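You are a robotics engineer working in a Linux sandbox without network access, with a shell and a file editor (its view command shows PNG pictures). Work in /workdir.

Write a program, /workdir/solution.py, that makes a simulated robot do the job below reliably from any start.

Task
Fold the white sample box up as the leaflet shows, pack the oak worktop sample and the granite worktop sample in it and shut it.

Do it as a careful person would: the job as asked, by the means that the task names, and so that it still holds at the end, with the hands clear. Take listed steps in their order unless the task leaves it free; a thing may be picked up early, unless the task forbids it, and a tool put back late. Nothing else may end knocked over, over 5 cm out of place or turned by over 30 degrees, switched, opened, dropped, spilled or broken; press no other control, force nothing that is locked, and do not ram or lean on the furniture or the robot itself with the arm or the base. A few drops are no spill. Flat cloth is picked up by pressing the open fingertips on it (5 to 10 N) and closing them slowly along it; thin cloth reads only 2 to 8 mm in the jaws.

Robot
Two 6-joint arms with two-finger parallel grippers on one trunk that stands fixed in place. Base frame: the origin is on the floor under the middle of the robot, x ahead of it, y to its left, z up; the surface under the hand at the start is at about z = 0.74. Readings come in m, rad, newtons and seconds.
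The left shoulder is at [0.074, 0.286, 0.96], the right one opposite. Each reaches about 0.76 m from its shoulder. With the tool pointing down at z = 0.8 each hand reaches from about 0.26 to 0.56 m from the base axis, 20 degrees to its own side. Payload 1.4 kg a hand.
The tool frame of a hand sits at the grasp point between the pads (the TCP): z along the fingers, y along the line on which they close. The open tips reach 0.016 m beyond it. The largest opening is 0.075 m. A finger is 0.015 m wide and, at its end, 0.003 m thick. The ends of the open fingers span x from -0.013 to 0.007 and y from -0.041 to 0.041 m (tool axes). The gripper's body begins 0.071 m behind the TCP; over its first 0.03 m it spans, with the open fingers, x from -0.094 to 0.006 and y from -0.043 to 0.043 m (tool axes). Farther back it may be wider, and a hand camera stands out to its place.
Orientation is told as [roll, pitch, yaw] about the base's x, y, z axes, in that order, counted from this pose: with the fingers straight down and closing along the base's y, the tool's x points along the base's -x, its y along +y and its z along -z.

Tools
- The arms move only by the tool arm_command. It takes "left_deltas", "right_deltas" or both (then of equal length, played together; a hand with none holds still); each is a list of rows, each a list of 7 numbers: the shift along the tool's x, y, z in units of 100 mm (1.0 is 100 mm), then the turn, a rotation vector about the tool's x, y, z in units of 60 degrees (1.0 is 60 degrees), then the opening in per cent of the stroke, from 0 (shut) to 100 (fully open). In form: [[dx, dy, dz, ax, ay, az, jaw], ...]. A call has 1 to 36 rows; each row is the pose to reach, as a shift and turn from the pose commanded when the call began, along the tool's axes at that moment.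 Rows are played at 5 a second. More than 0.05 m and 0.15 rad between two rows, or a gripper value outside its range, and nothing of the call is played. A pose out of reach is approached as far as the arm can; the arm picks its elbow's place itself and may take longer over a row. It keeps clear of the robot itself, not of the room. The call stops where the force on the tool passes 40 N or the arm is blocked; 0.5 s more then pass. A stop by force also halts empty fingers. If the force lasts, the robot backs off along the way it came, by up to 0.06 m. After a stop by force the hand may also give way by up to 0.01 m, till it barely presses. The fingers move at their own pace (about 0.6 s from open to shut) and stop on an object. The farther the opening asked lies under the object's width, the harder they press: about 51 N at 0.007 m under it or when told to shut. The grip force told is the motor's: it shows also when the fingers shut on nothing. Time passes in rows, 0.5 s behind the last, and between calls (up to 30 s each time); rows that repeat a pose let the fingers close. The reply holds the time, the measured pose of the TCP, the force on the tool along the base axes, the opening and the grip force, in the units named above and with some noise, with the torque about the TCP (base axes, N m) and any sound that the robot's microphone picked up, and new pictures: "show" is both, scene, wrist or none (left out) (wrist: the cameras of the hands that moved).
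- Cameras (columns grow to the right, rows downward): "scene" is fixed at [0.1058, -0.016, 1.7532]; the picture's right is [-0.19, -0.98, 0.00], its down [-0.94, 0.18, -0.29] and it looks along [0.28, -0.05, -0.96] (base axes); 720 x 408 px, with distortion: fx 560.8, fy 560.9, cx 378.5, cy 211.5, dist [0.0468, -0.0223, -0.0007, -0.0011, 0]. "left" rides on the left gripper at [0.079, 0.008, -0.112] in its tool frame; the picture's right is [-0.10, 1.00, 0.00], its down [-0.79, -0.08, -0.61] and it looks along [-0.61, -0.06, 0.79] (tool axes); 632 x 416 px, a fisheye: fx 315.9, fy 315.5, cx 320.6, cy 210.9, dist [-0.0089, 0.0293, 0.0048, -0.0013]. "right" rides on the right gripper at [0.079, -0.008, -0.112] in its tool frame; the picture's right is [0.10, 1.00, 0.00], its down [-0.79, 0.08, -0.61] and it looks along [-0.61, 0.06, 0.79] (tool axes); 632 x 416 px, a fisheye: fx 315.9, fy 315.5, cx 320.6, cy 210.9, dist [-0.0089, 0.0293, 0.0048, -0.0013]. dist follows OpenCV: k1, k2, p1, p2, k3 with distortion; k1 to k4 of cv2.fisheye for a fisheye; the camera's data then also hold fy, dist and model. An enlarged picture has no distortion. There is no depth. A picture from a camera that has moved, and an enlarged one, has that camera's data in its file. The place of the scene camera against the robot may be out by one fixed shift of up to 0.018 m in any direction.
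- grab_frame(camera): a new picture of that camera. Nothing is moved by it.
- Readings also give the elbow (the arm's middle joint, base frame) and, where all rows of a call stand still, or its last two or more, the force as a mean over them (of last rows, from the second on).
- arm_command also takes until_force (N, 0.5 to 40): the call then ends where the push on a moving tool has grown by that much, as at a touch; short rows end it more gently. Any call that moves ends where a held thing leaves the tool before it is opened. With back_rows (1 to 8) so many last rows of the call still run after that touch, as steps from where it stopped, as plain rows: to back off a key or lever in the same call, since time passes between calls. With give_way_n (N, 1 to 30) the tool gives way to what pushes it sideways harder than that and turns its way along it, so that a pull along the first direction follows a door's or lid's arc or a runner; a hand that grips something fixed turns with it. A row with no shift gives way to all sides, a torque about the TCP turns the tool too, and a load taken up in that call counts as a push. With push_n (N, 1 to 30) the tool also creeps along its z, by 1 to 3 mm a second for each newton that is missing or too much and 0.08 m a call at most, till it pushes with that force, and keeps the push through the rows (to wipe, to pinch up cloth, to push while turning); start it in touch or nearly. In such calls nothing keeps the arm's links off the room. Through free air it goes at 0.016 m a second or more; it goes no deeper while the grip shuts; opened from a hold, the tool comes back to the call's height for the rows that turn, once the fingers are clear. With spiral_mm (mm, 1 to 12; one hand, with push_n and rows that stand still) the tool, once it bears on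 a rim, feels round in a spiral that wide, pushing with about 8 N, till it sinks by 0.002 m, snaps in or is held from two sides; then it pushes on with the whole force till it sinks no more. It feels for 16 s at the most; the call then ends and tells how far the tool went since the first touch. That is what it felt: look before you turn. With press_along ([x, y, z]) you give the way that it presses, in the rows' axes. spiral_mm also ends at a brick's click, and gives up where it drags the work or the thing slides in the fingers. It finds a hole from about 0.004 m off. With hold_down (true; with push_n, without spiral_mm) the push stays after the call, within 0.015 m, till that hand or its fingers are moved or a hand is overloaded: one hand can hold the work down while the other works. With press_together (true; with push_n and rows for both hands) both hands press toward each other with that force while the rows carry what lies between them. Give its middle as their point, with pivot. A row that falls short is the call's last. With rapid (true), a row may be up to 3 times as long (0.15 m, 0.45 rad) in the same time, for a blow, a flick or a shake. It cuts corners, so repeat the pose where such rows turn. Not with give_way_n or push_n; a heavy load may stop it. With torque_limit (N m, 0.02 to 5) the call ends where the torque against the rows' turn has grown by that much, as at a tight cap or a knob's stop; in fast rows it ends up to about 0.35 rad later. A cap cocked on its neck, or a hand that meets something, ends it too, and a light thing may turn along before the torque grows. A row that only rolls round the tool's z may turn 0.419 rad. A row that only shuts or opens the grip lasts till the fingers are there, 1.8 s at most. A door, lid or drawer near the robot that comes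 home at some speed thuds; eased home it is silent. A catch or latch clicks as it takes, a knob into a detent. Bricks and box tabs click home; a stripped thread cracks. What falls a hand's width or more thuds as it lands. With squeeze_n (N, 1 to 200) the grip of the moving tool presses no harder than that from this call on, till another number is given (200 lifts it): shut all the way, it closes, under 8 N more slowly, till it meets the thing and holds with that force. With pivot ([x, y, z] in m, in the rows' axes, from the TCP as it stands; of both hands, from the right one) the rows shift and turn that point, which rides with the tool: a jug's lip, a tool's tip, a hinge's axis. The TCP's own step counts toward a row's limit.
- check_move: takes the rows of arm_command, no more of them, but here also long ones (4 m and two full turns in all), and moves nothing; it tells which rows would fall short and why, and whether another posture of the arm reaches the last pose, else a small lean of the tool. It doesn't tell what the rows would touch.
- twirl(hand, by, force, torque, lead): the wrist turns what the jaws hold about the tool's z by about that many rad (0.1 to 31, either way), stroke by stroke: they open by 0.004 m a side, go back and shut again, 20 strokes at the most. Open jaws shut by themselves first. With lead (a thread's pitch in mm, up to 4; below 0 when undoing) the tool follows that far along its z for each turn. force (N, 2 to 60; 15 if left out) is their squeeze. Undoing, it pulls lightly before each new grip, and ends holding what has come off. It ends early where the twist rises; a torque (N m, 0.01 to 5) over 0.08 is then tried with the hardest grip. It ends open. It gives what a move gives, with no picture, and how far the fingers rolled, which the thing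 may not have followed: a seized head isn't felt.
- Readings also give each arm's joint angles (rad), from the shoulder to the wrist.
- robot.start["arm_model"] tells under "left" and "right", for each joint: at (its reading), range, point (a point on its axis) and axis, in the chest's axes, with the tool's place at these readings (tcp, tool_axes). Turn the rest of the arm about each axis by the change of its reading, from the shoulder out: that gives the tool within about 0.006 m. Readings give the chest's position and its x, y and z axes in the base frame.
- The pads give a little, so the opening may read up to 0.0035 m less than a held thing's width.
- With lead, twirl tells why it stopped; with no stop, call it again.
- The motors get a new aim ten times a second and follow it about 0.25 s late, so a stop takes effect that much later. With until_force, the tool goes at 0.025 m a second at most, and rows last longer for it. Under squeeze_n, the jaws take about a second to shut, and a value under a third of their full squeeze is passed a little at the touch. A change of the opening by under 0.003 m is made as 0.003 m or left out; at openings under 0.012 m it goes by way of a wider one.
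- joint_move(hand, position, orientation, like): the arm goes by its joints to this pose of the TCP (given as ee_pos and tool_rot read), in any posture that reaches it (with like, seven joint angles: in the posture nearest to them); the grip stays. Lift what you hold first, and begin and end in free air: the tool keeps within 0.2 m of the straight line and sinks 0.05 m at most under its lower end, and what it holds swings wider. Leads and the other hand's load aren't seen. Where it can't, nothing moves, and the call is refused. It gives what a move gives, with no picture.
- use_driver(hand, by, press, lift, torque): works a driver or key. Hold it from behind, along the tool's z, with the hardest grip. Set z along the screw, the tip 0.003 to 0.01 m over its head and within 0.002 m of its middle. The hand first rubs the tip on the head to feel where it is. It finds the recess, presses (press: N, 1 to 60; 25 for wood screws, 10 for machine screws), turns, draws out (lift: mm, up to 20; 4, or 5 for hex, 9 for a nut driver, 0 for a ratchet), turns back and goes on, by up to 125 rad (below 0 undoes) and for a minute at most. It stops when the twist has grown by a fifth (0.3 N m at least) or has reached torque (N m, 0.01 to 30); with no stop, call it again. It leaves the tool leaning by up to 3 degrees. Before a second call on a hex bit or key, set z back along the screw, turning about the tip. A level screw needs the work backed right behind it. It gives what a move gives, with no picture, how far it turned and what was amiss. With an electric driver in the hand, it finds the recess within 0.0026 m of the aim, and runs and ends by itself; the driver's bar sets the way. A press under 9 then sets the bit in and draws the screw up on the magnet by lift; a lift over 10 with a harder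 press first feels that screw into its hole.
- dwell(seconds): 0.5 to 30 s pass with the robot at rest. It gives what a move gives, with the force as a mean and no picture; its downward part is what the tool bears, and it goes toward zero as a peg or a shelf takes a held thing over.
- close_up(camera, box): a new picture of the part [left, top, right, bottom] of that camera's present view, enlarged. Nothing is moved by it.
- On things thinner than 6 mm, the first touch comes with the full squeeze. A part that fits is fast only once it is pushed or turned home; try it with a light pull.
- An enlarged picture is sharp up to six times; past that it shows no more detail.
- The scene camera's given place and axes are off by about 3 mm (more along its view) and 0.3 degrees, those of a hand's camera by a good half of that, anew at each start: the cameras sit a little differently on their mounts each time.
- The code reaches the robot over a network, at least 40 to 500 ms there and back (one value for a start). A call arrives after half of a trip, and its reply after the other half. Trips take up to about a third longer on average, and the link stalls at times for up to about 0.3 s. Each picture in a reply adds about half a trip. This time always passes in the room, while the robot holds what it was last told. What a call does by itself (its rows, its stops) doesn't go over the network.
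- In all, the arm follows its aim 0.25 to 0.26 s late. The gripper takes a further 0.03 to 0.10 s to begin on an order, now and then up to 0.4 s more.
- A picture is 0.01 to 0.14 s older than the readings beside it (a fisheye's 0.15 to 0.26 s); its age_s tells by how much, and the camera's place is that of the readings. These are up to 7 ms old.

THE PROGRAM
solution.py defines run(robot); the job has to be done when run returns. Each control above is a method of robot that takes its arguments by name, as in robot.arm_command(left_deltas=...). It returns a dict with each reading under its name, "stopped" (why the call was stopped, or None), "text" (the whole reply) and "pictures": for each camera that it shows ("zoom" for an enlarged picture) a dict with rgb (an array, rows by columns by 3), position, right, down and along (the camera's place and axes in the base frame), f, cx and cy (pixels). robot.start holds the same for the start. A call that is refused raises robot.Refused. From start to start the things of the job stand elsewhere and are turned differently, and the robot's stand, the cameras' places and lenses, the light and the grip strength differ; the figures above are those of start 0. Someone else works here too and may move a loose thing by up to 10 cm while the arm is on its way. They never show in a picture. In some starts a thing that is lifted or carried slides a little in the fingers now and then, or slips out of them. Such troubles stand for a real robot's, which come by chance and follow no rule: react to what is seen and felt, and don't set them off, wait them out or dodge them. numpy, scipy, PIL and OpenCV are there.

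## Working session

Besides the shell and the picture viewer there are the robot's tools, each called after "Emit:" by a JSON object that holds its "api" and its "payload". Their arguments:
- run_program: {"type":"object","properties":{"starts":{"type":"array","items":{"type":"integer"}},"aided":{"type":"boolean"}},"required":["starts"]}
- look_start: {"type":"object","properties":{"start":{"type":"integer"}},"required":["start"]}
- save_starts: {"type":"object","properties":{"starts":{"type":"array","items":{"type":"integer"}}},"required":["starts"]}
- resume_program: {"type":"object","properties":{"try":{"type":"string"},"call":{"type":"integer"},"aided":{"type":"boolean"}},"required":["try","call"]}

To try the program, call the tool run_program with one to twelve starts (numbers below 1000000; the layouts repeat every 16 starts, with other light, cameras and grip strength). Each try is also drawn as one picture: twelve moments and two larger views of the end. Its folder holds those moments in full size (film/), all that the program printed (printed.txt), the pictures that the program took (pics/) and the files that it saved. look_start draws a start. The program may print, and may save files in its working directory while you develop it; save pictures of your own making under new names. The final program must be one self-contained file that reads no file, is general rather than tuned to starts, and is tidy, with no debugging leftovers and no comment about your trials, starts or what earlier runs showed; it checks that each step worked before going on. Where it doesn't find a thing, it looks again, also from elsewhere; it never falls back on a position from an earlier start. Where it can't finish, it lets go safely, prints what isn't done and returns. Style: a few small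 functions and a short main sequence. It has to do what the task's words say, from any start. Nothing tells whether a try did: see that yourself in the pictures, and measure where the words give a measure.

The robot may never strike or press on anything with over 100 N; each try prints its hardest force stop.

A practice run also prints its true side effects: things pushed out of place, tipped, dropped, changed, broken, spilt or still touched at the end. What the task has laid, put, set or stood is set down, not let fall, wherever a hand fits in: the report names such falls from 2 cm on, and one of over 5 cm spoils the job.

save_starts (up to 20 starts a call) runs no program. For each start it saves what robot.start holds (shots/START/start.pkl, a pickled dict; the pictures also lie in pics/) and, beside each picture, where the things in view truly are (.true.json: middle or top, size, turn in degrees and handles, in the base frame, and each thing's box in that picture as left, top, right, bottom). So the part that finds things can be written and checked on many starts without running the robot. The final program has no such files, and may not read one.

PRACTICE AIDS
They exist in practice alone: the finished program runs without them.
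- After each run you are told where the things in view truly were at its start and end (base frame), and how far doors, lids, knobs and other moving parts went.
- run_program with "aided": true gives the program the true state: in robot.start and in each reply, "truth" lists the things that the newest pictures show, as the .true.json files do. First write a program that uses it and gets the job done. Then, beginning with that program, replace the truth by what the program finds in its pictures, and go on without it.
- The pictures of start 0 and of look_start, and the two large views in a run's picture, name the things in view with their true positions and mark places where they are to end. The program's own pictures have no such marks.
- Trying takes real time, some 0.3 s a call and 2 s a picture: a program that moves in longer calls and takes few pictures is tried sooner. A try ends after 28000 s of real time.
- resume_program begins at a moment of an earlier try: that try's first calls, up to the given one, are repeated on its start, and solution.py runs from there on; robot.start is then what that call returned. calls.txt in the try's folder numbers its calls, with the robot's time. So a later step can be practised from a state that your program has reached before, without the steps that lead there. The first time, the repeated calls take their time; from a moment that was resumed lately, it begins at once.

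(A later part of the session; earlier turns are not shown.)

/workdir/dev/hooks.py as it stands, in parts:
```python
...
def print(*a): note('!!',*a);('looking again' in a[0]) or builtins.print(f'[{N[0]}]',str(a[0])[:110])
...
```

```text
truly, at the start (base frame, m): white sample box middle [0.377, -0.12, 0.741], turned 13.0 degrees; oak worktop sample middle [0.419, 0.227, 0.75], turned -45.0 degrees; white sample box inside top [0.376, -0.118, 0.743], turned 13.0 degrees; granite worktop sample middle [0.349, -0.433, 0.75], turned 15.0 degrees; white sample box left lid wing middle [0.233, 0.052, 0.741], turned to 0.0 degrees (shut 90.0, open 0.0); white sample box lid middle [0.332, 0.072, 0.741], turned to 0.0 degrees (shut 90.0, open 0.0); white sample box left back ear middle [0.246, -0.047, 0.741], turned to 0.0 degrees (shut 90.0, open 0.0); white sample box back wall middle [0.354, -0.021, 0.741], turned to -0.0 degrees (shut 90.0, open 0.0); white sample box lid flap middle [0.311, 0.161, 0.741], turned to 0.0 degrees (shut 90.0, open 0.0); white sample box right lid wing middle [0.429, 0.098, 0.741], turned to 0.0 degrees (shut 90.0, open 0.0); white sample box left side middle [0.268, -0.145, 0.741], turned to 0.0 degrees (shut 90.0, open 0.0); white sample box right back ear middle [0.462, 0.004, 0.741], turned to 0.0 degrees (shut 90.0, open 0.0); white sample box left front ear middle [0.292, -0.245, 0.741], turned to -0.0 degrees (shut 90.0, open 0.0); white sample box wall top middle [0.406, -0.246, 0.741], turned to -0.0 degrees (shut 90.0, open 0.0); white sample box front wall middle [0.4, -0.219, 0.741], turned to -0.0 degrees (shut 90.0, open 0.0); white sample box inner wall middle [0.412, -0.272, 0.741], turned to 0.0 degrees (shut 90.0,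 open 0.0)
truly, at the end (base frame, m): white sample box inside top [0.362, -0.031, 0.743], turned 7.0 degrees; white sample box wall top middle [0.37, -0.105, 0.791], turned to 89.2 degrees (shut 90.0, open 0.0); white sample box front wall middle [0.371, -0.109, 0.766], turned to 89.4 degrees (shut 90.0, open 0.0); white sample box inner wall middle [0.37, -0.102, 0.766], turned to 90.0 degrees (shut 90.0, open 0.0); white sample box left side middle [0.276, -0.042, 0.766], turned to 89.7 degrees (shut 90.0, open 0.0); white sample box left lid wing middle [0.279, -0.037, 0.768], turned to 87.9 degrees (shut 90.0, open 0.0); white sample box back wall middle [0.353, 0.045, 0.766], turned to 87.6 degrees (shut 90.0, open 0.0); white sample box lid middle [0.361, -0.025, 0.787], turned to 95.0 degrees (shut 90.0, open 0.0); short pine block middle [0.5, 0.68, 0.91], turned -5.0 degrees; white sample box right side middle [0.448, -0.022, 0.766], turned to 89.7 degrees (shut 90.0, open 0.0)
truly, parts that move: white sample box left lid wing turns from 90 (shut) to 0 (open) degrees: 0 at the start, 0 to 90 on the way, 87.9 at the end; white sample box lid turns from 90 (shut) to 0 (open) degrees: 0 at the start, -1.5 to 95 on the way, 95 at the end; white sample box left back ear turns from 90 (shut) to 0 (open) degrees: 0 at the start, -17.5 to 161 on the way, 89.5 at the end; white sample box back wall turns from 90 (shut) to 0 (open) degrees: -0 at the start, -2 to 90.5 on the way, 87.6 at the end; white sample box lid flap turns from 90 (shut) to 0 (open) degrees: 0 at the start, 0 to 128.5 on the way, 84.6 at the end; white sample box right lid wing turns from 90 (shut) to 0 (open) degrees: 0 at the start, 0 to 91.3 on the way, 89.8 at the end; white sample box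 left side turns from 90 (shut) to 0 (open) degrees: 0 at the start, 0 to 141.3 on the way, 89.7 at the end; white sample box right back ear turns from 90 (shut) to 0 (open) degrees: 0 at the start, -11.6 to 156 on the way, 89.5 at the end
The box is folded, packed and shut.

start 113: the program ran to its end; ended at 1527 s after 494 calls; force stops 0; side effects: none; picture: runs/167_start113/film.png
truly, at the start (base frame, m): white sample box middle [0.524, 0.003, 0.741], turned 29.0 degrees; oak worktop sample middle [0.46, 0.45, 0.75], turned 71.0 degrees; white sample box inside top [0.523, 0.004, 0.743], turned 29.0 degrees; granite worktop sample middle [0.559, -0.318, 0.75], turned 174.0 degrees; white sample box lid flap middle [0.385, 0.256, 0.741], turned to 0.0 degrees (shut 90.0, open 0.0); white sample box right lid wing middle [0.516, 0.227, 0.741], turned to 0.0 degrees (shut 90.0, open 0.0); white sample box lid middle [0.429, 0.176, 0.741], turned to -0.0 degrees (shut 90.0, open 0.0); white sample box left front ear middle [0.476, -0.141, 0.741], turned to -0.0 degrees (shut 90.0, open 0.0)
truly, at the end (base frame, m): white sample box inside top [0.43, -0.031, 0.743], turned 4.0 degrees; white sample box wall top middle [0.435, -0.106, 0.79], turned to 91.1 degrees (shut 90.0, open 0.0); white sample box front wall middle [0.436, -0.109, 0.766], turned to 89.4 degrees (shut 90.0, open 0.0); white sample box inner wall middle [0.435, -0.102, 0.766], turned to 88.1 degrees (shut 90.0, open 0.0); white sample box left side middle [0.344, -0.039, 0.766], turned to 89.7 degrees (shut 90.0, open 0.0); white sample box left lid wing middle [0.348, -0.033, 0.768], turned to 89.4 degrees (shut 90.0, open 0.0); white sample box back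 wall middle [0.425, 0.045, 0.766], turned to 87.6 degrees (shut 90.0, open 0.0); white sample box lid middle [0.43, -0.026, 0.787], turned to 95.1 degrees (shut 90.0, open 0.0)
truly, parts that move: white sample box lid flap turns from 90 (shut) to 0 (open) degrees: 0 at the start, 0 to 124.1 on the way, 84.6 at the end; white sample box right lid wing turns from 90 (shut) to 0 (open) degrees: 0 at the start, 0 to 90.4 on the way, 89.7 at the end; white sample box lid turns from 90 (shut) to 0 (open) degrees: -0 at the start, -0.6 to 95.1 on the way, 95.1 at the end; white sample box left front ear turns from 90 (shut) to 0 (open) degrees: -0 at the start, -20.3 to 160.2 on the way, 89.6 at the end; white sample box left lid wing turns from 90 (shut) to 0 (open) degrees: 0 at the start, 0 to 91.1 on the way, 89.4 at the end; white sample box back wall turns from 90 (shut) to 0 (open) degrees: -0 at the start, -1.4 to 90.5 on the way, 87.6 at the end; white sample box left back ear turns from 90 (shut) to 0 (open) degrees: 0 at the start, -20.5 to 159.3 on the way, 89.4 at the end; white sample box right back ear turns from 90 (shut) to 0 (open) degrees: 0 at the start, -14.5 to 159.1 on the way, 89.4 at the end
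move the granite sample aside: the sample is not in the fingers; looking again
fold the far back ear in: a pose is out of reach; looking again
The box is folded, packed and shut.

start 114: the program ran to its end; ended at 1515 s after 498 calls; force stops 0; side effects: none; picture: runs/167_start114/film.png
truly, at the start (base frame, m): white sample box middle [0.482, 0.075, 0.741], turned 16.0 degrees; oak worktop sample middle [0.487, 0.423, 0.75], turned 6.0 degrees; white sample box inside top [0.482, 0.077, 0.743], turned 16.0 degrees; granite worktop sample middle [0.509, -0.257, 0.75], turned 95.0 degrees; white sample box lid flap middle [0.4, 0.352, 0.741], turned to 0.0 degrees (shut 90.0, open 0.0); white sample box left lid wing middle [0.329, 0.239, 0.741], turned to 0.0 degrees (shut 90.0, open 0.0); white sample box lid middle [0.426, 0.265, 0.741], turned to 0.0 degrees (shut 90.0, open 0.0); white sample box right lid wing middle [0.522, 0.296, 0.741], turned to 0.0 degrees (shut 90.0, open 0.0); white sample box left back ear middle [0.347, 0.141, 0.741], turned to 0.0 degrees (shut 90.0, open 0.0)
truly, at the end (base frame, m): white sample box inside top [0.4, -0.047, 0.743], turned 2.0 degrees; white sample box wall top middle [0.403, -0.122, 0.79], turned to 91.4 degrees (shut 90.0, open 0.0); white sample box front wall middle [0.403, -0.126, 0.766], turned to 89.4 degrees (shut 90.0, open 0.0); white sample box inner wall middle [0.403, -0.119, 0.766], turned to 87.7 degrees (shut 90.0, open 0.0); white sample box left side middle [0.314, -0.052, 0.766], turned to 89.7 degrees (shut 90.0, open 0.0); white sample box left lid wing middle [0.318, -0.047, 0.768], turned to 90.4 degrees (shut 90.0, open 0.0); white sample box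 back wall middle [0.398, 0.029, 0.766], turned to 87.6 degrees (shut 90.0, open 0.0); white sample box lid middle [0.4, -0.042, 0.787], turned to 95.0 degrees (shut 90.0, open 0.0); white sample box right side middle [0.487, -0.046, 0.766], turned to 89.7 degrees (shut 90.0, open 0.0)
truly, parts that move: white sample box lid flap turns from 90 (shut) to 0 (open) degrees: 0 at the start, -0.1 to 128.1 on the way, 84.7 at the end; white sample box left lid wing turns from 90 (shut) to 0 (open) degrees: 0 at the start, 0 to 92.5 on the way, 90.4 at the end; white sample box lid turns from 90 (shut) to 0 (open) degrees: 0 at the start, -0.6 to 95 on the way, 95 at the end; white sample box right lid wing turns from 90 (shut) to 0 (open) degrees: 0 at the start, 0 to 89.1 on the way, 88.3 at the end; white sample box left back ear turns from 90 (shut) to 0 (open) degrees: 0 at the start, -25.7 to 160.9 on the way, 89.4 at the end; white sample box back wall turns from 90 (shut) to 0 (open) degrees: -0 at the start, -1 to 90.5 on the way, 87.6 at the end; white sample box right back ear turns from 90 (shut) to 0 (open) degrees: 0 at the start, -13.6 to 160.6 on the way, 89.4 at the end; white sample box left side turns from 90 (shut) to 0 (open) degrees: 0 at the start, 0 to 142.6 on the way, 89.7 at the end
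The box is folded, packed and shut.
```

```bash
cd /workdir; ls runs/167_start108 runs/167_start108/film; ls runs/167_start108/pics | wc -l; cat runs/167_start108/printed.txt | cut -c1-150
```

```text
runs/167_start108:
calls.txt
film
film.png
pics
printed.txt
solution.py

runs/167_start108/film:
00_0s.png
01_41s.png
02_99s.png
03_141s.png
04_226s.png
05_383s.png
06_555s.png
07_857s.png
08_1013s.png
09_1192s.png
10_1470s.png
11_1640s.png
322
fold the near side up: stopped in row 5 (right hand): the force on the tool passed its limit at 40 N (the readings are from after the stop); the comma
fold the near side up: stopped in row 3 (left hand): the force on the tool passed its limit at 40 N (the readings are from after the stop); the comman
raise the front wall: stopped in row 7 (left hand): the force on the tool passed its limit at 40 N (the readings are from after the stop); the command
fold the far front ear in: the fingers missed the card; looking again
fold the far front ear in: the fingers missed the card; looking again
Not finished: could not raise the front wall.
```

View /workdir/runs/167_start108/film.png

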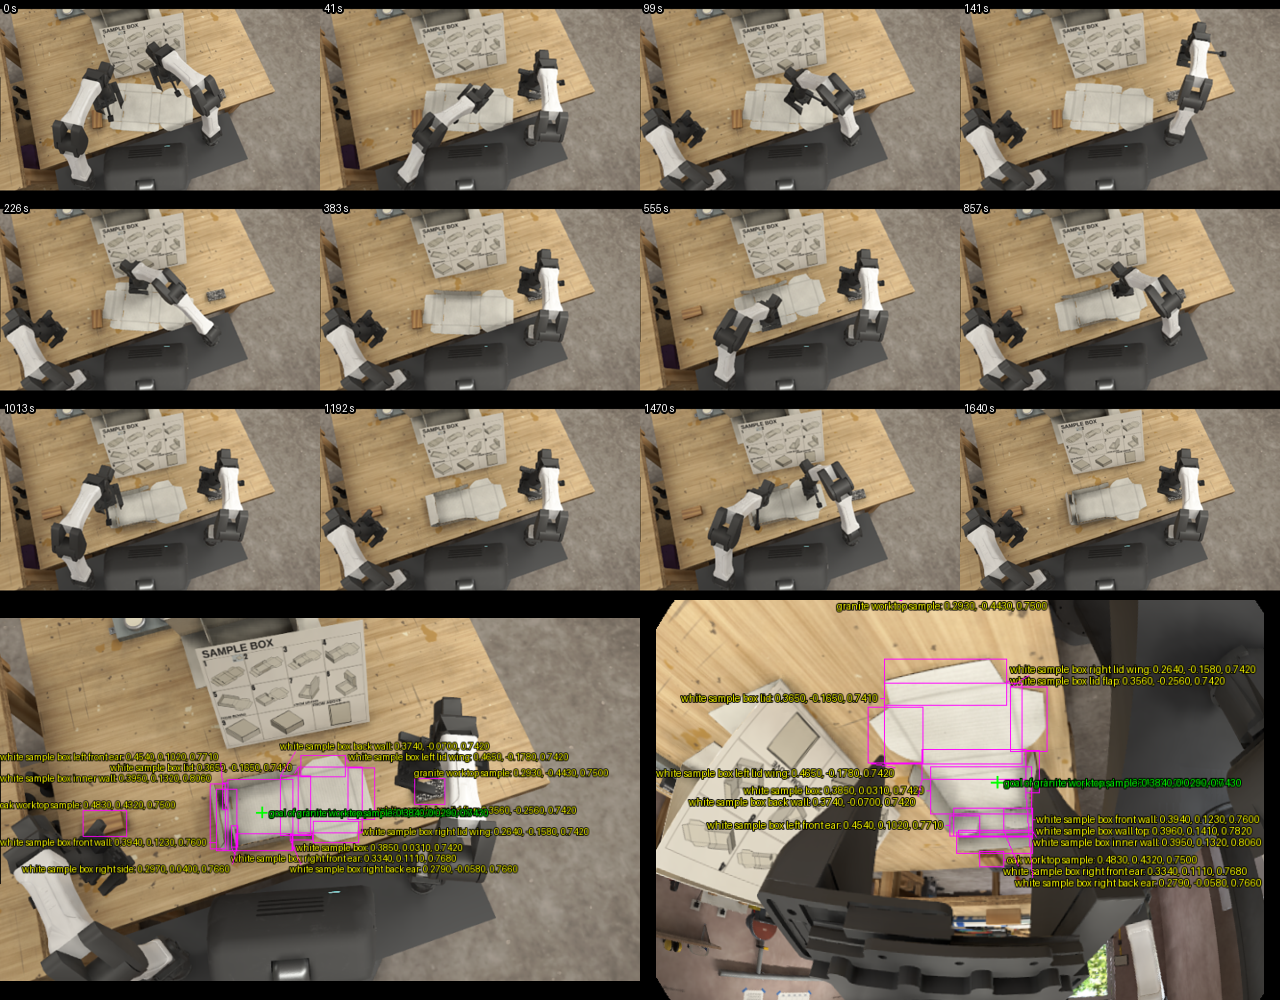

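```bash
cd /workdir; sed -n '/^def reach_under_front/,$p' src/i_fold.py; grep -n "CURLED\|SPRUNG\|LOCKED =" src/*.py | head
```

```text
def reach_under_front(option):
    """Get one finger under the flat front edge while the other hand tips the box up by its side.

    The finger first feels for the table and then stays just clear of it, where it would jam.
    """
    arm, rig = option.arm, option.arm.rig
    R = grip_goal(rig.box.folded(front_folds(0, 36, 0)), *option.choice).R
    park(arm.other)
    travel(arm, Goal(rig.box.at(0, -196, 50), R, 36, tip=finger(R, -UP, 40)))
    align(arm)
    spots = [(-127, y) for y in (10, 30, 50)]
    side = take(choose(grip_options(arm.other, [rig.box], 'near side', spots, (1, 0)), body(arm)), {}, 38, True)({})
    arm.other.move(side.up(0.032).but(push=0.6 * UP, rows=4))
    touch = Goal(rig.box.at(0, -196, 6), push=-2 * UP)
    arm.move(Goal(rig.box.at(0, -196, 14)), Goal(), touch.but(rows=4), touch)
    clear = (arm.pose(arm.aim.tip)[0][2] - TABLE) / MM + 3
    arm.move(Goal(rig.box.at(0, -196, clear), rows=2), Goal(), Goal(rig.box.at(0, -166, clear + 2), rows=4), Goal())
    arm.other.move(side.but(rows=4), *letting_go(side))


def crease_front(rig):
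    """Grip the front's end and bend its top fold and its foot, so that it stays half curled."""
    arm, box = rig.front_arm, rig.box
    shapes = [box.folded(front_folds(*FRONT_PATH[k])) for k in (0, 2, 4, 7, 9)]
    option = choose(grip_options(arm, shapes, 'inner', [(0, -175)], (0, 1), (0, -12, 12, -25, 25)))

    def pose(front, top, inner, along, across):
        shape = rig.box.folded(front_folds(front, top, inner))
        goal, fold = grip_goal(shape, *option.choice), shape.on('inner', 0, -132.3)[0]
        push = shape.way(0, sin(front), cos(front)) * along + shape.way(0, cos(front), -sin(front)) * across
        return goal.but(point=fold, tip=goal.R.T @ (fold - goal.point), push=push, rows=2)

    if box.on('inner', 0, -181)[0][2] < TABLE + 0.02:
        reach_under_front(option)
        hold_lid(rig, sweep(option), steady=True)
        first = grip_goal(rig.box.folded(front_folds(*FRONT_PATH[0])), *option.choice)
        arm.move(first.but(jaw=0, push=1.5 * UP, rows=4), Goal(push=1.5 * UP, rows=2))
        if arm.opening() < 1:
            raise Setback('the fingers missed the card')
    else:
        hold_lid(rig, sweep(option))
        take(option, {}, 45)
    path = [pose(*row) for row in FRONT_PATH]
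    arm.move(*path[1:3], path[2], *path[3:5], path[4])
    arm.move(*path[5:8], path[7].but(rows=4), *path[8:], *letting_go(path[-1].but(push=None), 34))
    lift_off(arm.other)


# The three folds as the front is rolled over, and the force inwards and upwards.
ROLL_PATH = ((78, 86, 6, 1, -4.5), (84, 98, 8, 2, -6.5), (89, 110, 9, 2.5, -7.5),
             (90, 119, 12, 3, -7.5), (90, 120, 22, 3, -7), (90, 120, 31, 3, -7),
             (90, 102, 54, 3, -6), (90, 82, 80, 3, -5), (90, 66, 105, 3, -4))


def roll_path(box):
    """Rows of the outer fingertip's place, the span to the inner one and the force, for rolling the front over."""
    def tips(*folds):
        shape = box.folded(front_folds(*folds))
        return shape.on('front', 0, -99.5, -1.5)[0], *shape.on('inner', 0, -162.3, -1.5)

    outer, inner, _ = tips(*ROLL_PATH[0])
    span, now = inner - outer, [box.angles[name] for name in ('front', 'top', 'inner')]
    path = [(tips(*now)[1] - span + box.way(0, *shift) * MM, span, None) for shift in ((-25, 45), (-22, 0))]
    for *folds, force in ((*now, 0), (60, 64, 2, 1.2), (72, 75, 4, 3)):
        _, inner, R = tips(*folds)
        path.append((inner - span, span, force * R[:, 2]))
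    for row in ROLL_PATH:
        outer, inner, _ = tips(*row)
        path.append((outer, inner - outer, box.way(0, *row[3:])))
    return path


def roll_front(rig):
    """Raise the curled front between the open fingers, close them so that it rolls over the ears, and lock it."""
    arm, points = rig.front_arm, obstacles(rig, front_folds(90, 90, 90))

    def poses(skew, flip):
        for point, span, push in roll_path(rig.box):
            way, opening = unit(span), np.linalg.norm(span) / MM
            across = rig.box.way(1, 0, 0)
            R = about(way, skew) @ frame(np.cross(way, across) * rig.box.lid_side, flip * across)
            yield Goal(point, R, opening, push, 2, finger(R, -way, opening))

    option = choose(Option(arm, choice, abs(choice[0]) / 60, [(goal, points) for goal in poses(*choice)])
                    for choice in itertools.product((0, -12, 12, -25, 25), (1, -1)))
    park(arm)
    hold_lid(rig, sweep(option))
    travel(arm, next(poses(*option.choice)))
    align(arm)
    path = list(poses(*option.choice))
    for part in (path[1:6], path[6:9], path[9:11], path[11:]):
        arm.move(*part, part[-1])
    rig.box = rig.box.folded(LOCKED)
    drive_tabs(arm, option.choice[1])


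def wall_pinch(box, flip):
    return Goal(box.at(0, -73.5, 23), frame(-UP, box.way(flip, 0, 0)), tip=TIP)


def drive_tabs(arm, flip):
    """Pinch the double wall lightly and slide down it, which drags the tabs into their slots; then seat it."""
    rig, pinch = arm.rig, wall_pinch(arm.rig.box, flip)
    across = max((about(UP, turn) @ pinch.R for turn in (50, -50)), key=lambda R: joint_room(arm.posture(pinch.tcp, R)))
    for jaw in (6.7, 7.6, 5.6):
        down = pinch.up(-0.012).but(push=-26 * UP)
        arm.move(pinch.but(rows=2), Goal(jaw=jaw), Goal(push=-2 * UP, rows=4))
        arm.move(down.but(rows=8), down, pressing=True)
        crest = Goal(np.r_[arm.pose(TIP)[0][:2], TABLE + 0.054] + rig.box.way(0, 3 * MM, 0), tip=TIP)
        arm.move(arm.relax(), Goal(jaw=17), Goal(rows=2))
        if rig.clicked:
            break
    arm.move(Goal(jaw=24), crest.up(0.015), Goal(R=across, jaw=0), *touch_down(crest, 13))
    arm.move(Goal(push=-29 * UP, rows=8), Goal(push=-29 * UP, rows=4), pressing=True)
    lift_off(arm)
    lift_off(arm.other)


def lock_front(rig):
    """Lock a front wall that stands rolled over with its tabs short of their slots."""
    arm, points = rig.front_arm, obstacles(rig)
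    option = choose(Option(arm, flip, 0, [(wall_pinch(rig.box, flip).up(height), points) for height in (0.06, 0)])
                    for flip in (1, -1))
    park(arm)
    hold_lid(rig, sweep(option))
    travel(arm, wall_pinch(rig.box, option.choice).up(0.06).but(jaw=36))
    align(arm)
    drive_tabs(arm, option.choice)


src/b_box.py:43:LOCKED = dict.fromkeys(('front', 'top', 'inner', 'near side', 'far side', 'near front ear', 'far front ear'), 89.6)
src/i_fold.py:191:CURLED, SPRUNG = front_folds(45, 47, 0), front_folds(52, 45, 66)
src/z_main.py:142:                 {'front': (0, 70), 'top': (0, 72)}, CURLED, tries=6)
src/z_main.py:146:        inspect(rig, {'front': (10, 94), 'top': (10, 94)}, LOCKED, SPRUNG, CURLED)
```

```bash
cd /workdir; awk 'NR>=280' runs/167_start108/calls.txt | awk '{printf "%s:%d%s ", $1,$2,substr($4,1,1)}' | cut -c1-2500; ls runs/167_start108/pics | sed -n '1,6p;300,322p' | tr '\n' ' '; grep -h "front=" runs/16[045]_start{44,76,92}/dbg.txt 2>/dev/null | cut -c1-110
```

```text
280:923g 281:926a 282:928a 283:930a 284:932a 285:935a 286:936a 287:938a 288:940a 289:942a 290:943a 291:948a 292:952a 293:952g 294:952g 295:961a 296:961g 297:966a 298:966g 299:970a 300:972a 301:974a 302:977a 303:980a 304:984a 305:984g 306:988a 307:990a 308:996a 309:1001a 310:1004a 311:1009a 312:1012a 313:1012g 314:1013g 315:1022a 316:1026a 317:1026g 318:1030a 319:1034a 320:1035g 321:1038a 322:1041a 323:1043a 324:1046a 325:1048a 326:1051a 327:1053a 328:1056a 329:1058a 330:1061a 331:1064a 332:1067a 333:1070a 334:1075a 335:1078a 336:1081a 337:1084a 338:1087a 339:1089a 340:1089g 341:1090g 342:1106a 343:1106g 344:1119a 345:1120g 346:1120g 347:1127a 348:1127g 349:1131a 350:1135a 351:1137a 352:1141a 353:1142g 354:1142g 355:1149a 356:1153a 357:1153g 358:1157a 359:1160a 360:1160g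 361:1164a 362:1166a 363:1167a 364:1169a 365:1171a 366:1172a 367:1174a 368:1177a 369:1183a 370:1183g 371:1184g 372:1192a 373:1195a 374:1196g 375:1199a 376:1204a 377:1205g 378:1208a 379:1211a 380:1213a 381:1215a 382:1222a 383:1225a 384:1229a 385:1231a 386:1234a 387:1236a 388:1238a 389:1241a 390:1244a 391:1249a 392:1252a 393:1255a 394:1258a 395:1261a 396:1263a 397:1263g 398:1264g 399:1286a 400:1287g 401:1299a 402:1300g 403:1300g 404:1307a 405:1307g 406:1311a 407:1314a 408:1316a 409:1321a 410:1321g 411:1322g 412:1329a 413:1332a 414:1332g 415:1336a 416:1340a 417:1341g 418:1344a 419:1346a 420:1348a 421:1349a 422:1351a 423:1353a 424:1354a 425:1357a 426:1360a 427:1360g 428:1361g 429:1369a 430:1369g 431:1372a 432:1376a 433:1376g 434:1380a 435:1388a 436:1394a 437:1396a 438:1402a 439:1405a 440:1405g 441:1405g 442:1414a 443:1414g 444:1418a 445:1421a 446:1421g 447:1425a 448:1432a 449:1438a 450:1440a 451:1446a 452:1449a 453:1449g 454:1450g 455:1459a 456:1459g 457:1463a 458:1465a 459:1466g 460:1470a 461:1477a 462:1482a 463:1485a 464:1491a 465:1494a 466:1494g 467:1494g 468:1504a 469:1504g 470:1508a 471:1510a 472:1511g 473:1515a 474:1522a 475:1527a 476:1530a 477:1536a 478:1539a 479:1540g 480:1540g 481:1548a 482:1549g 483:1552a 484:1556a 485:1556g 486:1560a 487:1567a 488:1573a 489:1575a 490:1581a 491:1584a 492:1584g 493:1585g 494:1594a 495:1594g 496:1598a 497:1600a 498:1601g 499:1605a 500:1612a 501:1617a 502:1620a 503:1626a 504:1630a 505:1630g 506:1630g 507:1635a 508:1636a 509:1640a 
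000_left.json 000_left.png 000_right.json 000_right.png 000_scene.json 000_scene.png 527_right.png 530_left.json 530_left.png 537_left.json 537_left.png 538_right.json 538_right.png 541_right.json 541_right.png 544_left.json 544_left.png 551_left.json 551_left.png 552_right.json 552_right.png 554_right.json 554_right.png 557_left.json 557_left.png 564_left.json 564_left.png 566_right.json 566_right.png [253] see front=1/0 top=-2/-0 ns=88/81* moved [-3.2  3.8  0.6] err [-17.7   2.9] 1.1 0.84 0.98
[272] see front=45/45 top=44/43 moved [0.9 5.1 0.5] err [-16.4   3.8] 1.0 0.92 0.98
[302] see front=89/89 top=66/89* moved [ 2.8 -3.7  0.1] err [-17.    3.8] 1.1 0.96 0.98
[262] see front=45/45 top=43/42 moved [ 1.8  3.6 -0.3] err [-15.7   3.9] 1.4 0.90 0.98
[283] see front=89/89 top=73/88* moved [0.1 0.9 0.1] err [-17.2   2.8] 1.5 0.94 0.98
[252] see front=47/45 top=38/43* moved [-1.9  3.8  0.5] err [-15.9   2.6] 1.5 0.93 0.97
[282] see front=90/89 top=67/88* moved [-0.6 -1.3  0.4] err [-17.1   1.7] 1.6 0.96 0.98
```

```bash
cd /workdir/dev; cat > w6.py <<'EOF'
import glob,cv2,numpy as np,re
run='/workdir/runs/167_start108'
g=[int(l.split()[0]) for l in open(run+'/calls.txt') if 'grab_frame' in l]
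P=sorted(p for p in glob.glob(run+'/pics/*.png') if '/000_' not in p)
print(len(g),len(P));M=dict(zip(g,P));I=[]
for n in (313,340,343,345,370,377,397,402,427,440,453,505):
    im=cv2.imread(M[n])[0:300,110:530].copy();cv2.putText(im,str(n),(5,22),0,.8,(0,0,255),2);I.append(im)
cv2.imwrite('/tmp/a.png',np.vstack([np.hstack(I[i:i+3]) for i in range(0,12,3)]))
EOF
python w6.py
```

```text
158 158
```

View /tmp/a.png

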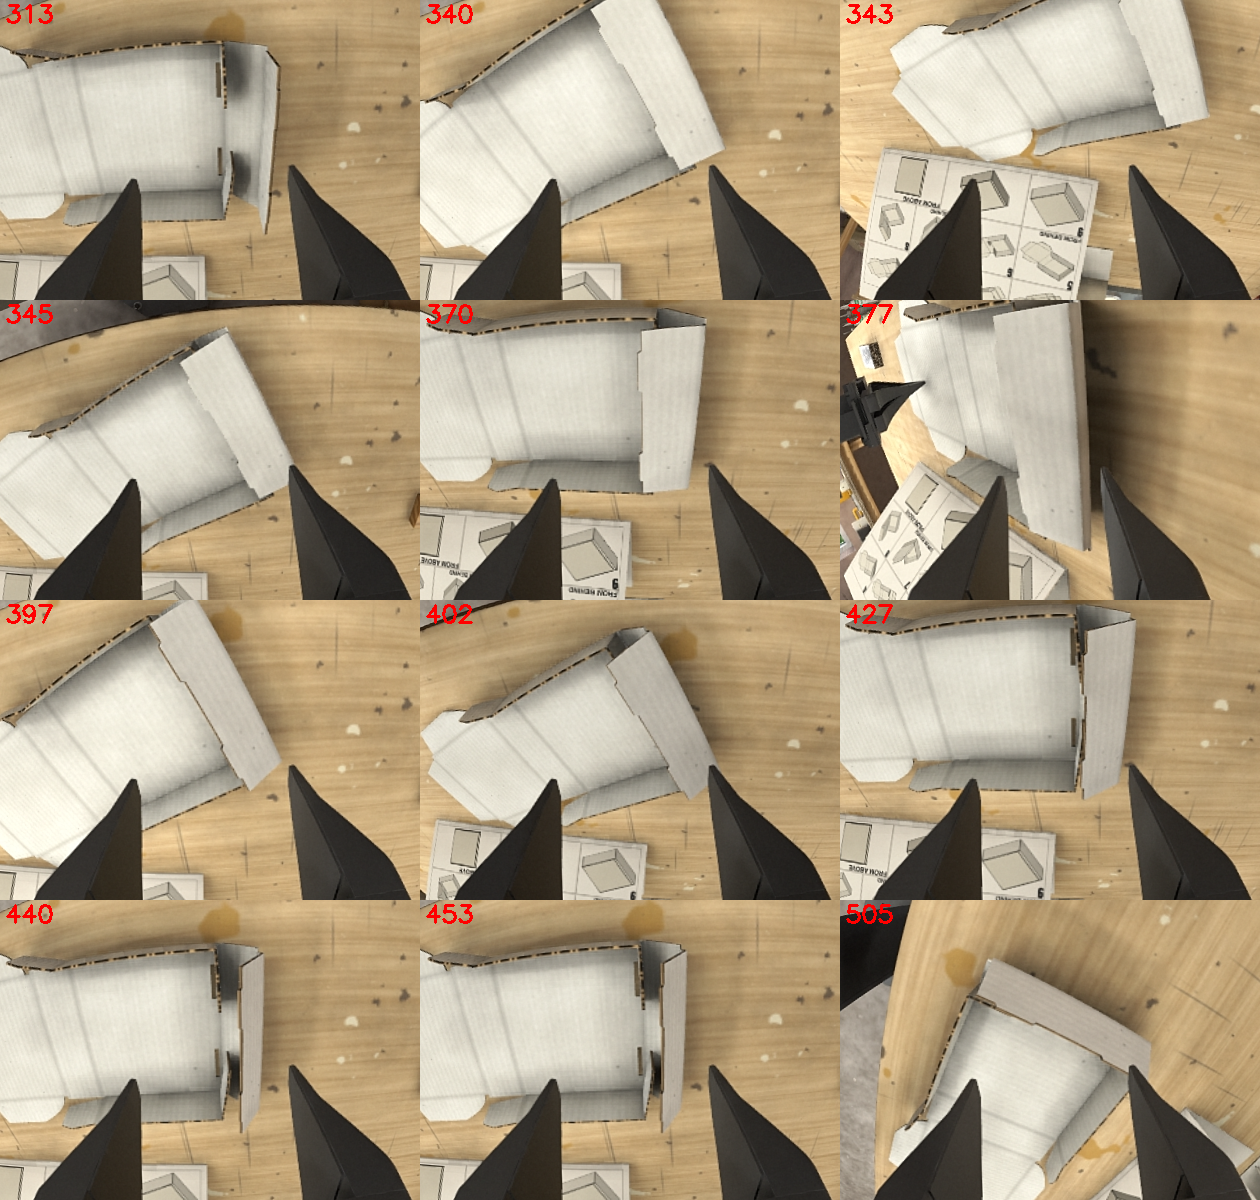

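```bash
cd /workdir; grep -H "STOP.*40 N\|STOP.*blocked" runs/16[045]_start*/dbg.txt | cut -c6-170; sed -n 28,48p dev/hooks.py; sed -n '1,192p' src/i_fold.py
```

```text
160_start41/dbg.txt:[272] STOP stopped in row 8 (right hand): the force on the tool passed its limit at 40 N (the reading ['move', 'play', 'play']
160_start42/dbg.txt:[216] STOP stopped in row 9 (right hand): the force on the tool passed its limit at 40 N (the reading ['move', 'play', 'play']
160_start44/dbg.txt:[111] STOP stopped in row 2 (left hand): the force on the tool passed its limit at 40 N (the readings ['move', 'play', 'play']
160_start44/dbg.txt:[243] STOP stopped in row 10 (left hand): the force on the tool passed its limit at 40 N (the reading ['move', 'play', 'play']
160_start45/dbg.txt:[226] STOP stopped in row 10 (right hand): the force on the tool passed its limit at 40 N (the readin ['move', 'play', 'play']
160_start46/dbg.txt:[226] STOP stopped in row 9 (right hand): the force on the tool passed its limit at 40 N (the reading ['move', 'play', 'play']
160_start55/dbg.txt:[278] STOP stopped in row 10 (right hand): the force on the tool passed its limit at 40 N (the readin ['move', 'play', 'play']
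160_start55/dbg.txt:[430] STOP stopped in row 9 (left hand): the force on the tool passed its limit at 40 N (the readings ['move', 'play', 'play']
164_start68/dbg.txt:[182] STOP stopped in row 5 (left hand): the force on the tool passed its limit at 40 N (the readings ['move', 'play', 'play']
164_start77/dbg.txt:[57] STOP stopped in row 18 (right hand): the force on the tool passed its limit at 40 N (the readin ['move', 'play', 'play']
164_start77/dbg.txt:[132] STOP stopped in row 5 (left hand): the force on the tool passed its limit at 40 N (the readings ['move', 'play', 'play']
164_start77/dbg.txt:[268] STOP stopped in row 4 (left hand): the force on the tool passed its limit at 40 N (the readings ['move', 'play', 'play']
165_start81/dbg.txt:[78] STOP stopped in row 14 (left hand): the arm was blocked (hand on something outside); the comman ['move', 'play', 'play']
165_start81/dbg.txt:[88] STOP stopped in row 14 (left hand): the arm was blocked (hand on something outside); the comman ['move', 'play', 'play']
165_start81/dbg.txt:[98] STOP stopped in row 14 (left hand): the arm was blocked (hand on something outside); the comman ['move', 'play', 'play']
165_start81/dbg.txt:[108] STOP stopped in row 14 (left hand): the arm was blocked (hand on something outside); the comman ['move', 'play', 'play']
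165_start87/dbg.txt:[97] STOP stopped in row 8 (right hand): the force on the tool passed its limit at 40 N (the reading ['move', 'play', 'play']
165_start90/dbg.txt:[268] STOP stopped in row 9 (right hand): the force on the tool passed its limit at 40 N (the reading ['move', 'play', 'play']
def stack(): return [f.name for f in traceback.extract_stack()]
_call=Rig.call
def call(self,tool,**kw):
    LOG.append(state(self));RIG[0]=self
    try: r=_call(self,tool,**kw)
    except Setback: LOG.pop();raise
    N[0]+=1
    if r.get('stopped'): note('STOP',r['stopped'][:90],stack()[-5:-2])
    if 'out of reach' in r['text']: note([l[:150] for l in r['text'].split('\n') if 'out of reach' in l])
    if re.search('heard',r['text']): note(re.findall('heard.{0,30}',r['text']))
    if tool=='joint_move': note('swing')
    if tool=='grab_frame' and 'truth' in r: TRUTH[:]=[{**TRUTH[0],**tr(r)},tr(r)]
    return r
Rig.call=call
_play=Rig.play
def play(self,paths,**kw):
    try: _play(self,paths,**kw)
    finally:
        S=stack()
        if set(S)&set(WATCH) and 'travel' not in S:
            for a in paths: where(a,[s for s in S if s not in('play','move')][-2])
# ------------------------------------------------------------------- folding

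# A panel that is levered up: its length, how far it is bent, the least angle that it
# must spring back to, and places along its hinge where the hand may stand.
Crease = namedtuple('Crease', 'length goal least stands')
CREASES = {'side': Crease(50, 155, 44, (0, -25, 25, -50, 50)), 'wing': Crease(42, 170, 86, (213, 200, 226)),
           'flap': Crease(43, 108, 48, (0, -7, 7))}
STROKE_LEAN, STROKE_PRESS = 35, -22 * UP
SAFE_PRESS = -20 * UP       # a call that ends in a harder press counts as blocked
# For a flat panel: the lean that dips the outer finger to the table, and pushes inwards to try in turn.
FLAT_DIP, FLAT_PUSHES = -3.5, (4, 5.5, 3)
LOW = 12                    # below this angle a finger may not get under a panel


def stroke_path(crease, start):
    """One stroke that levers a panel up between the fingers, one of which stands on its parent.

    Returns how far inside the hinge that finger stands, whether the stroke gets
    to the goal, and rows of the fold's angle, the hand's lean and the opening.
    """
    length, goal = crease[:2]
    inset, leans = min(52, 70 - 4 * (start < 6) - length * cos(start)), np.linspace(0, STROKE_LEAN, 8)
    reach = (length * sin(start) + 1.5 + inset * sin(leans)) / length
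    last, square = reach[-1] > 1.15, STROKE_LEAN + 90
    angles = np.minimum(goal, leans + np.degrees(np.arcsin(np.minimum(reach, 1))))
    end = goal if last else angles[-1]
    if last:
        angles = np.linspace(start, min(goal, square), 8)
    path = [(angle, lean, min(OPEN, inset * cos(lean) + length * cos(angle - lean) + 1.5))
            for angle, lean in zip(angles, leans)]
    for angle in np.linspace(angles[-1], end, int((end - angles[-1]) / 7) + 2)[1:]:
        radius = inset * sin(STROKE_LEAN)
        x, z = inset + radius * cos(angle) + 1.4 * sin(angle), radius * sin(angle) - 1.4 * cos(angle) - 1.4
        path.append((angle, np.degrees(np.arctan2(z, x)), np.hypot(x, z)) if angle > square else path[-1])
    return inset, last, path


def stroke_goal(box, name, inset, stand, skew, flip, lean, opening):
    """The pose of a stroke, given by the fingertip that stands inside the hinge."""
    panel = PANELS[name]
    outward = box.way(*panel.outward, 0)
    hinge = np.cross(outward, UP)
    R = about(hinge, lean) @ about(outward, skew) @ frame(-UP, flip * hinge)
    foot = np.array(panel.outward) * (panel.hinge - inset) + np.abs(panel.outward[::-1]) * stand
    return Goal(box.at(*foot, 3), R, tip=finger(R, -outward, opening + 2) + (leading(R, -UP) - TIP) * [1, 0, 0])


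def plan_stroke(rig, name, start):
    """Choose how to do a stroke: with the table under the inner finger and its edge not in the outer one's way."""
    crease, outward = CREASES[name.split()[-1]], rig.box.way(*PANELS[name].outward, 0)
    inset, _, path = stroke_path(crease, start)
    clouds = [obstacles(rig, {name: angle}) for angle in (start, path[3][0], path[7][0], path[-1][0])]
    tried = rig.low_strokes[name] if start < LOW else ()

    def options():
        for stand, skew, flip in itertools.product(crease.stands, (0, -10, 10, -20, 20, -30, 30), (1, -1)):
            pose = functools.partial(stroke_goal, rig.box, name, inset, stand, skew, flip)
            first = pose(FLAT_DIP * (start < 6), OPEN)
            inner = (first.point[0] - rig.table_edge) / MM
            if inner < 25 or start < 6 and 0 < inner + (inset + crease.length) * outward[0] < 21:
                continue
            pressed = [goal.but(push=STROKE_PRESS) for goal in (first, *(pose(*path[k][1:]) for k in (3, 7, -1)))]
            free = first.up(0.065), pose(STROKE_LEAN, OPEN).up(0.03), pose(STROKE_LEAN / 2, OPEN).up(0.065)
            stations = [(goal, clouds[0]) for goal in free] + list(zip(pressed, clouds))
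            cost = abs(skew) / 60 + abs(stand - crease.stands[0]) / 400
            cost += sum(0.2 * (flip == old[3]) + 0.1 * (stand == old[1]) for old in tried)
            for arm in rig.arms:
                weakness = max(0, 22 - arm.strength(pressed[2])) / 10
                yield Option(arm, (inset, stand, skew, flip), cost + weakness, stations)

    return choose(options())


def lever(rig, name):
    """Fold a panel on by one stroke.

    A flat panel is first lifted by friction on its edge, and so is a low one at every other try. Too little
    push lets the edge slip and too much drags the box, so the push and the stance are varied from try to try.
    """
    crease, angle, tried = CREASES[name.split()[-1]], rig.box.angles[name], rig.low_strokes[name]
    start = 0 if angle < (6 if len(tried) % 2 else LOW) else angle
    inset, last, path = stroke_path(crease, start)
    arm, choice = plan_stroke(rig, name, start)[:2]
    flat, outward = start < 6, rig.box.way(*PANELS[name].outward, 0)
    press, inward, pinch = STROKE_PRESS, -2 * outward, 0 if last else 8
    opening = min(OPEN, inset + crease.length * cos(start) + 1.5)

    def pose(lean, gap):
        return stroke_goal(rig.box, name, *choice, lean, gap)

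    if flat:
        inward, pinch = -outward * (FLAT_PUSHES[len(tried) % 3] - outward[0]), 22
    if start < LOW:
        tried.append(choice)
    park(arm.other)
    travel(arm, pose(FLAT_DIP * flat, OPEN).up(0.065).but(jaw=OPEN))
    align(arm)
    arm.move(*touch_down(pose(FLAT_DIP * flat, OPEN), 13), Goal(push=SAFE_PRESS if flat else press, rows=3))
    goals = [pose(lean, gap).but(jaw=gap - pinch, push=press + inward * (1 + (bent > 110)))
             for bent, lean, gap in ((start, 0, opening), *path[1:])]
    if flat:
        arm.move(pose(FLAT_DIP, opening).but(push=press + inward, rows=2), goals[0].but(R=None, rows=6),
                 goals[0].but(rows=8), Goal(push=SAFE_PRESS), squeeze_n=10)
        goals = [goal.but(rows=rows) for goal, rows in zip(goals, (1, 4, 4, 4, 2, 2, 2, 2))]
    free = pose(STROKE_LEAN, OPEN).but(jaw=OPEN)
    arm.move(*goals, Goal(push=press + inward, rows=6 if last else 3 - flat),
             pose(*path[7][1:]).but(jaw=path[7][2], push=press, rows=3 - flat), free.but(push=0.6 * press, rows=4),
             Goal(push=0.3 * press, rows=2), Goal(rows=2), free.up(0.03), pose(STROKE_LEAN / 2, OPEN).up(0.065),
             squeeze_n=24 if last else 11 if flat else 9)


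def hold_lid(rig, busy=None, steady=False):
    hold(rig.lid_arm, [(0, 215, 3), (-30, 215, 3), (0, 190, 3)], 20, 1, busy=busy, steady=steady)


def side_goal(box, name, stand, lean, skew, spin, angle, force=0, gap=0):
    """The pose in which the shut fingertips push a side over from outside, or wait a gap short of it."""
    sign = PANELS[name].outward[0]
    edge, axes = box.folded({name: angle}).on(name, 136.5 * sign, stand, -CARD / 2 - gap)
    outward, upright = box.way(sign, 0, 0), max(angle, 90)
    R = about(np.cross(UP, outward), lean) @ about(outward, skew) @ frame(-UP, box.way(0, spin, 0))
    return Goal(edge - 9 * MM * (outward * cos(upright) + UP * sin(upright)), R, 0,
                force * unit(axes[:, 2] - 0.3 * UP * (angle > 120)), 2, leading(R, -outward))


def press_side(rig, name):
    """Push a side over and press it down hard, as its ears resist, so that it springs back to upright."""
    arm, start = rig.front_arm, rig.box.angles[name]
    force, clouds = 26 if start < 80 else 28, [obstacles(rig, {name: angle}) for angle in (start, 150)]

    def options():
        for choice in itertools.product((0, -20, -40), (0, 15, -15), (0, 15, -15, 30, -30), (1, -1)):
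            first, last = side_goal(rig.box, name, *choice, start, 0, 12), side_goal(rig.box, name, *choice, 152, force)
            cost = max(0, 32 - arm.strength(last)) / 10 + np.abs(choice[:3]) @ (0.004, 0.01, 0.01)
            yield Option(arm, choice, cost, [(first.up(0.05), clouds[0]), (first, clouds[0]), (last, clouds[1])])

    def pose(*state):
        return side_goal(rig.box, name, *option.choice, *state)

    option = choose(options())
    park(arm)
    hold_lid(rig, sweep(option))
    travel(arm, pose(start, 0, 12).up(0.05))
    align(arm, steady=True)
    over = [pose(angle, np.interp(angle, (start, 140), (0.5, 6))) for angle in np.linspace(start, 140, 8)]
    arm.move(pose(start, 0, 12), Goal(), *over, over[-1])
    arm.move(pose(152, force).but(rows=6), pose(152, force).but(rows=11), over[-1].but(rows=4),
             *(pose(angle) for angle in (125, 110, 95, 85)), pose(85, 0, 10).up(0.05))
    lift_off(arm.other)


def fold_ear(rig, name, goal=160):
    """Swing an ear well in, so that it springs back to square, while the other hand holds the box."""
    side, (_, end) = PANELS[name].parent, PANELS[name].outward
    across, start, rest = PANELS[side].outward[0], rig.box.angles[name], 0.6 * (goal - 15)
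    arm, skews = rig.front_arm if end < 0 else rig.lid_arm, (0, -6, 6, -15, 15, -30, 30)
    spot = (134, 120.5) if name == 'far back ear' else (130 * across, 117.3 * end)

    def cost(skew, flip):
        """The fingers' broad heel had best point away from the hinge, or else be tilted up off the side."""
        lean = skew * across * end
        if flip * across * end > 0:
            return 0.3 + abs(lean - 6) / 60 + max(0, -lean / 6)
        return abs(lean) / 60 + (end > 0) * max(0, lean / 15)

    def options():
        for lead in (0, 15, 30, 45):
            shapes = [rig.box.folded({side: 89, name: angle}) for angle in (*np.linspace(start + lead, goal, 6), rest)]
            for option in grip_options(arm, shapes, name, [spot], (-across, 0), skews, cost):
                yield option._replace(choice=(lead, option.choice), cost=option.cost + lead / 40)

    option = choose(options())
    lead, choice = option.choice
    park(arm)
    if end < 0:
        hold_lid(rig, sweep(option))
    else:
        hold(arm.other, [(0, -73, 52), (-45, -73, 52), (45, -73, 52)], 14, -1, (35, 25, 45), sweep(option))
    pose = take(option._replace(choice=choice), {side: 89, name: start + lead}, min(OPEN, 40 + 0.8 * lead))
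    there = [pose({side: 89, name: angle}).but(push=-1.5 * UP) for angle in np.linspace(start + lead, goal, 12)[1:]]
    back = [pose({side: 89, name: angle}) for angle in np.linspace(goal, rest, 5)[1:]]
    arm.move(*there, there[-1].but(rows=4))
    arm.move(*back, *letting_go(back[-1], 27))
    lift_off(arm.other)


def front_folds(front, top, inner, *_):
    return {'front': front, 'top': top, 'inner': inner}


CURLED, SPRUNG = front_folds(45, 47, 0), front_folds(52, 45, 66)
# The three folds of the front wall, and the forces along the wall and across it that crease them.
```

```bash
cd /workdir; cat src/h_touch.py
```

```text
# ---------------------------------------------------- holding and gripping card

def leading(R, way):
    """The point of the shut fingertips that comes first when they move this way."""
    return TIP + np.clip(8 * R.T @ way, -1, 1) * [8, 3, 0] * MM


def finger(R, way, opening):
    """The tip of the finger that lies this way from the other."""
    return TIP + [0, np.sign(R[:, 1] @ way) * opening / 2 * MM, 0]


def touch_down(goal, force):
    """Goals that bring the tool gently down on a place and press there."""
    return goal.up(8 * MM), Goal(), goal.up(-5 * MM).but(rows=3), Goal(), goal.but(push=-UP * force, rows=3)


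def hold(arm, spots, force, away, leans=(15, 25, 35, 0), busy=None, steady=False, spins=(0, 90, 180, 270)):
    """Press the box down at one of the spots with the shut fingers, the hand leaning away along its y."""
    rig, points = arm.rig, obstacles(arm.rig)

    def pose(spot, lean, heading, spin):
        way = about(UP, heading) @ rig.box.way(0, away, 0)
        R = frame(-UP * cos(lean) - way * sin(lean), way) @ about(UP, spin)
        return Goal(rig.box.at(*spot), R, 0, tip=leading(R, -UP))

    def options():
        for choice in itertools.product(spots, leans, (0, -30, 30, -60, 60), spins):
            goal, (spot, lean, heading, _) = pose(*choice), choice
            cost = spots.index(spot) / 20 + abs(lean - leans[0]) / 150 + abs(heading) / 300
            cost += max(0, 1.5 * force - arm.strength(goal)) / 10
            yield Option(arm, choice, cost, [(goal.up(0.07), points), (goal, points)])

    choice = choose(options(), body(arm.other) if busy is None else busy).choice
    travel(arm, pose(*choice).up(0.07))
    align(arm, steady)
    goal = pose(*choice)
    arm.move(*touch_down(goal, min(force, 0.65 * arm.strength(goal))))


def lift_off(arm, height=0.07):
    start = arm.relax()
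    arm.move(start.but(rows=4), Goal(), start.up(height))


def grip_goal(box, name, spot, into, skew, flip):
    """The pose that grips a panel at a spot, the fingers pointing into it, but for a skew."""
    point, R = box.on(name, *spot)
    way = about(UP, skew) @ [*into, 0]
    return Goal(point, frame(R @ way, R @ np.cross(way, UP) * flip), tip=TCP)


def grip_options(arm, shapes, name, spots, into, skews=(0, -15, 15, -30, 30), cost=lambda skew, flip: abs(skew) / 60):
    """Ways to grip a panel and to keep hold of it while the box goes through these shapes."""
    clouds = [obstacles(arm.rig, box=shape) for shape in shapes]
    for spot, skew, flip in itertools.product(spots, skews, (1, -1)):
        choice = name, spot, into, skew, flip
        stations = [(grip_goal(shape, *choice), points) for shape, points in zip(shapes, clouds)]
        ends = [(goal.back(0.045), points) for goal, points in (stations[0], stations[-1])]
        yield Option(arm, choice, cost(skew, flip) + spots.index(spot) / 20, ends + stations)


def take(option, angles, jaw, steady=False):
    """Grip the card as planned, bringing it to these angles; returns the grip's pose as a function of the folds."""
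    arm = option.arm

    def pose(angles):
        return grip_goal(arm.rig.box.folded(angles), *option.choice)

    def astride():
        return pose(angles).but(point=(pose(angles).point + pose({}).point) / 2, jaw=jaw)

    start = astride().back(0.045)
    travel(arm, start.up(0.04) if start.R[2, 2] > -0.8 else start)
    align(arm, steady)
    arm.move(astride().back(0.045), astride().but(rows=3), Goal(), pose(angles).but(jaw=0, rows=3), Goal(rows=3))
    if arm.opening() < 1:
        raise Setback('the fingers missed the card')
    return pose


def letting_go(goal, jaw=32):
    """Goals that open the fingers and draw them off the card."""
    return Goal(jaw=jaw), Goal(rows=2), goal.back(0.048)


def let_go(rig):
    """After a setback: end all pushes, open the fingers and draw the hands back."""
    for arm in rig.arms:
        if parked(arm):
            continue
        start = arm.relax()
        for goals in ((start, Goal(jaw=OPEN * (arm.opening() > 1)), Goal(rows=3)),
                      (start.back(0.04).up(0.01),), (start.back(0.04).up(0.06),)):
            with contextlib.suppress(Setback):
                arm.move(*goals, squeeze_n=200)
```

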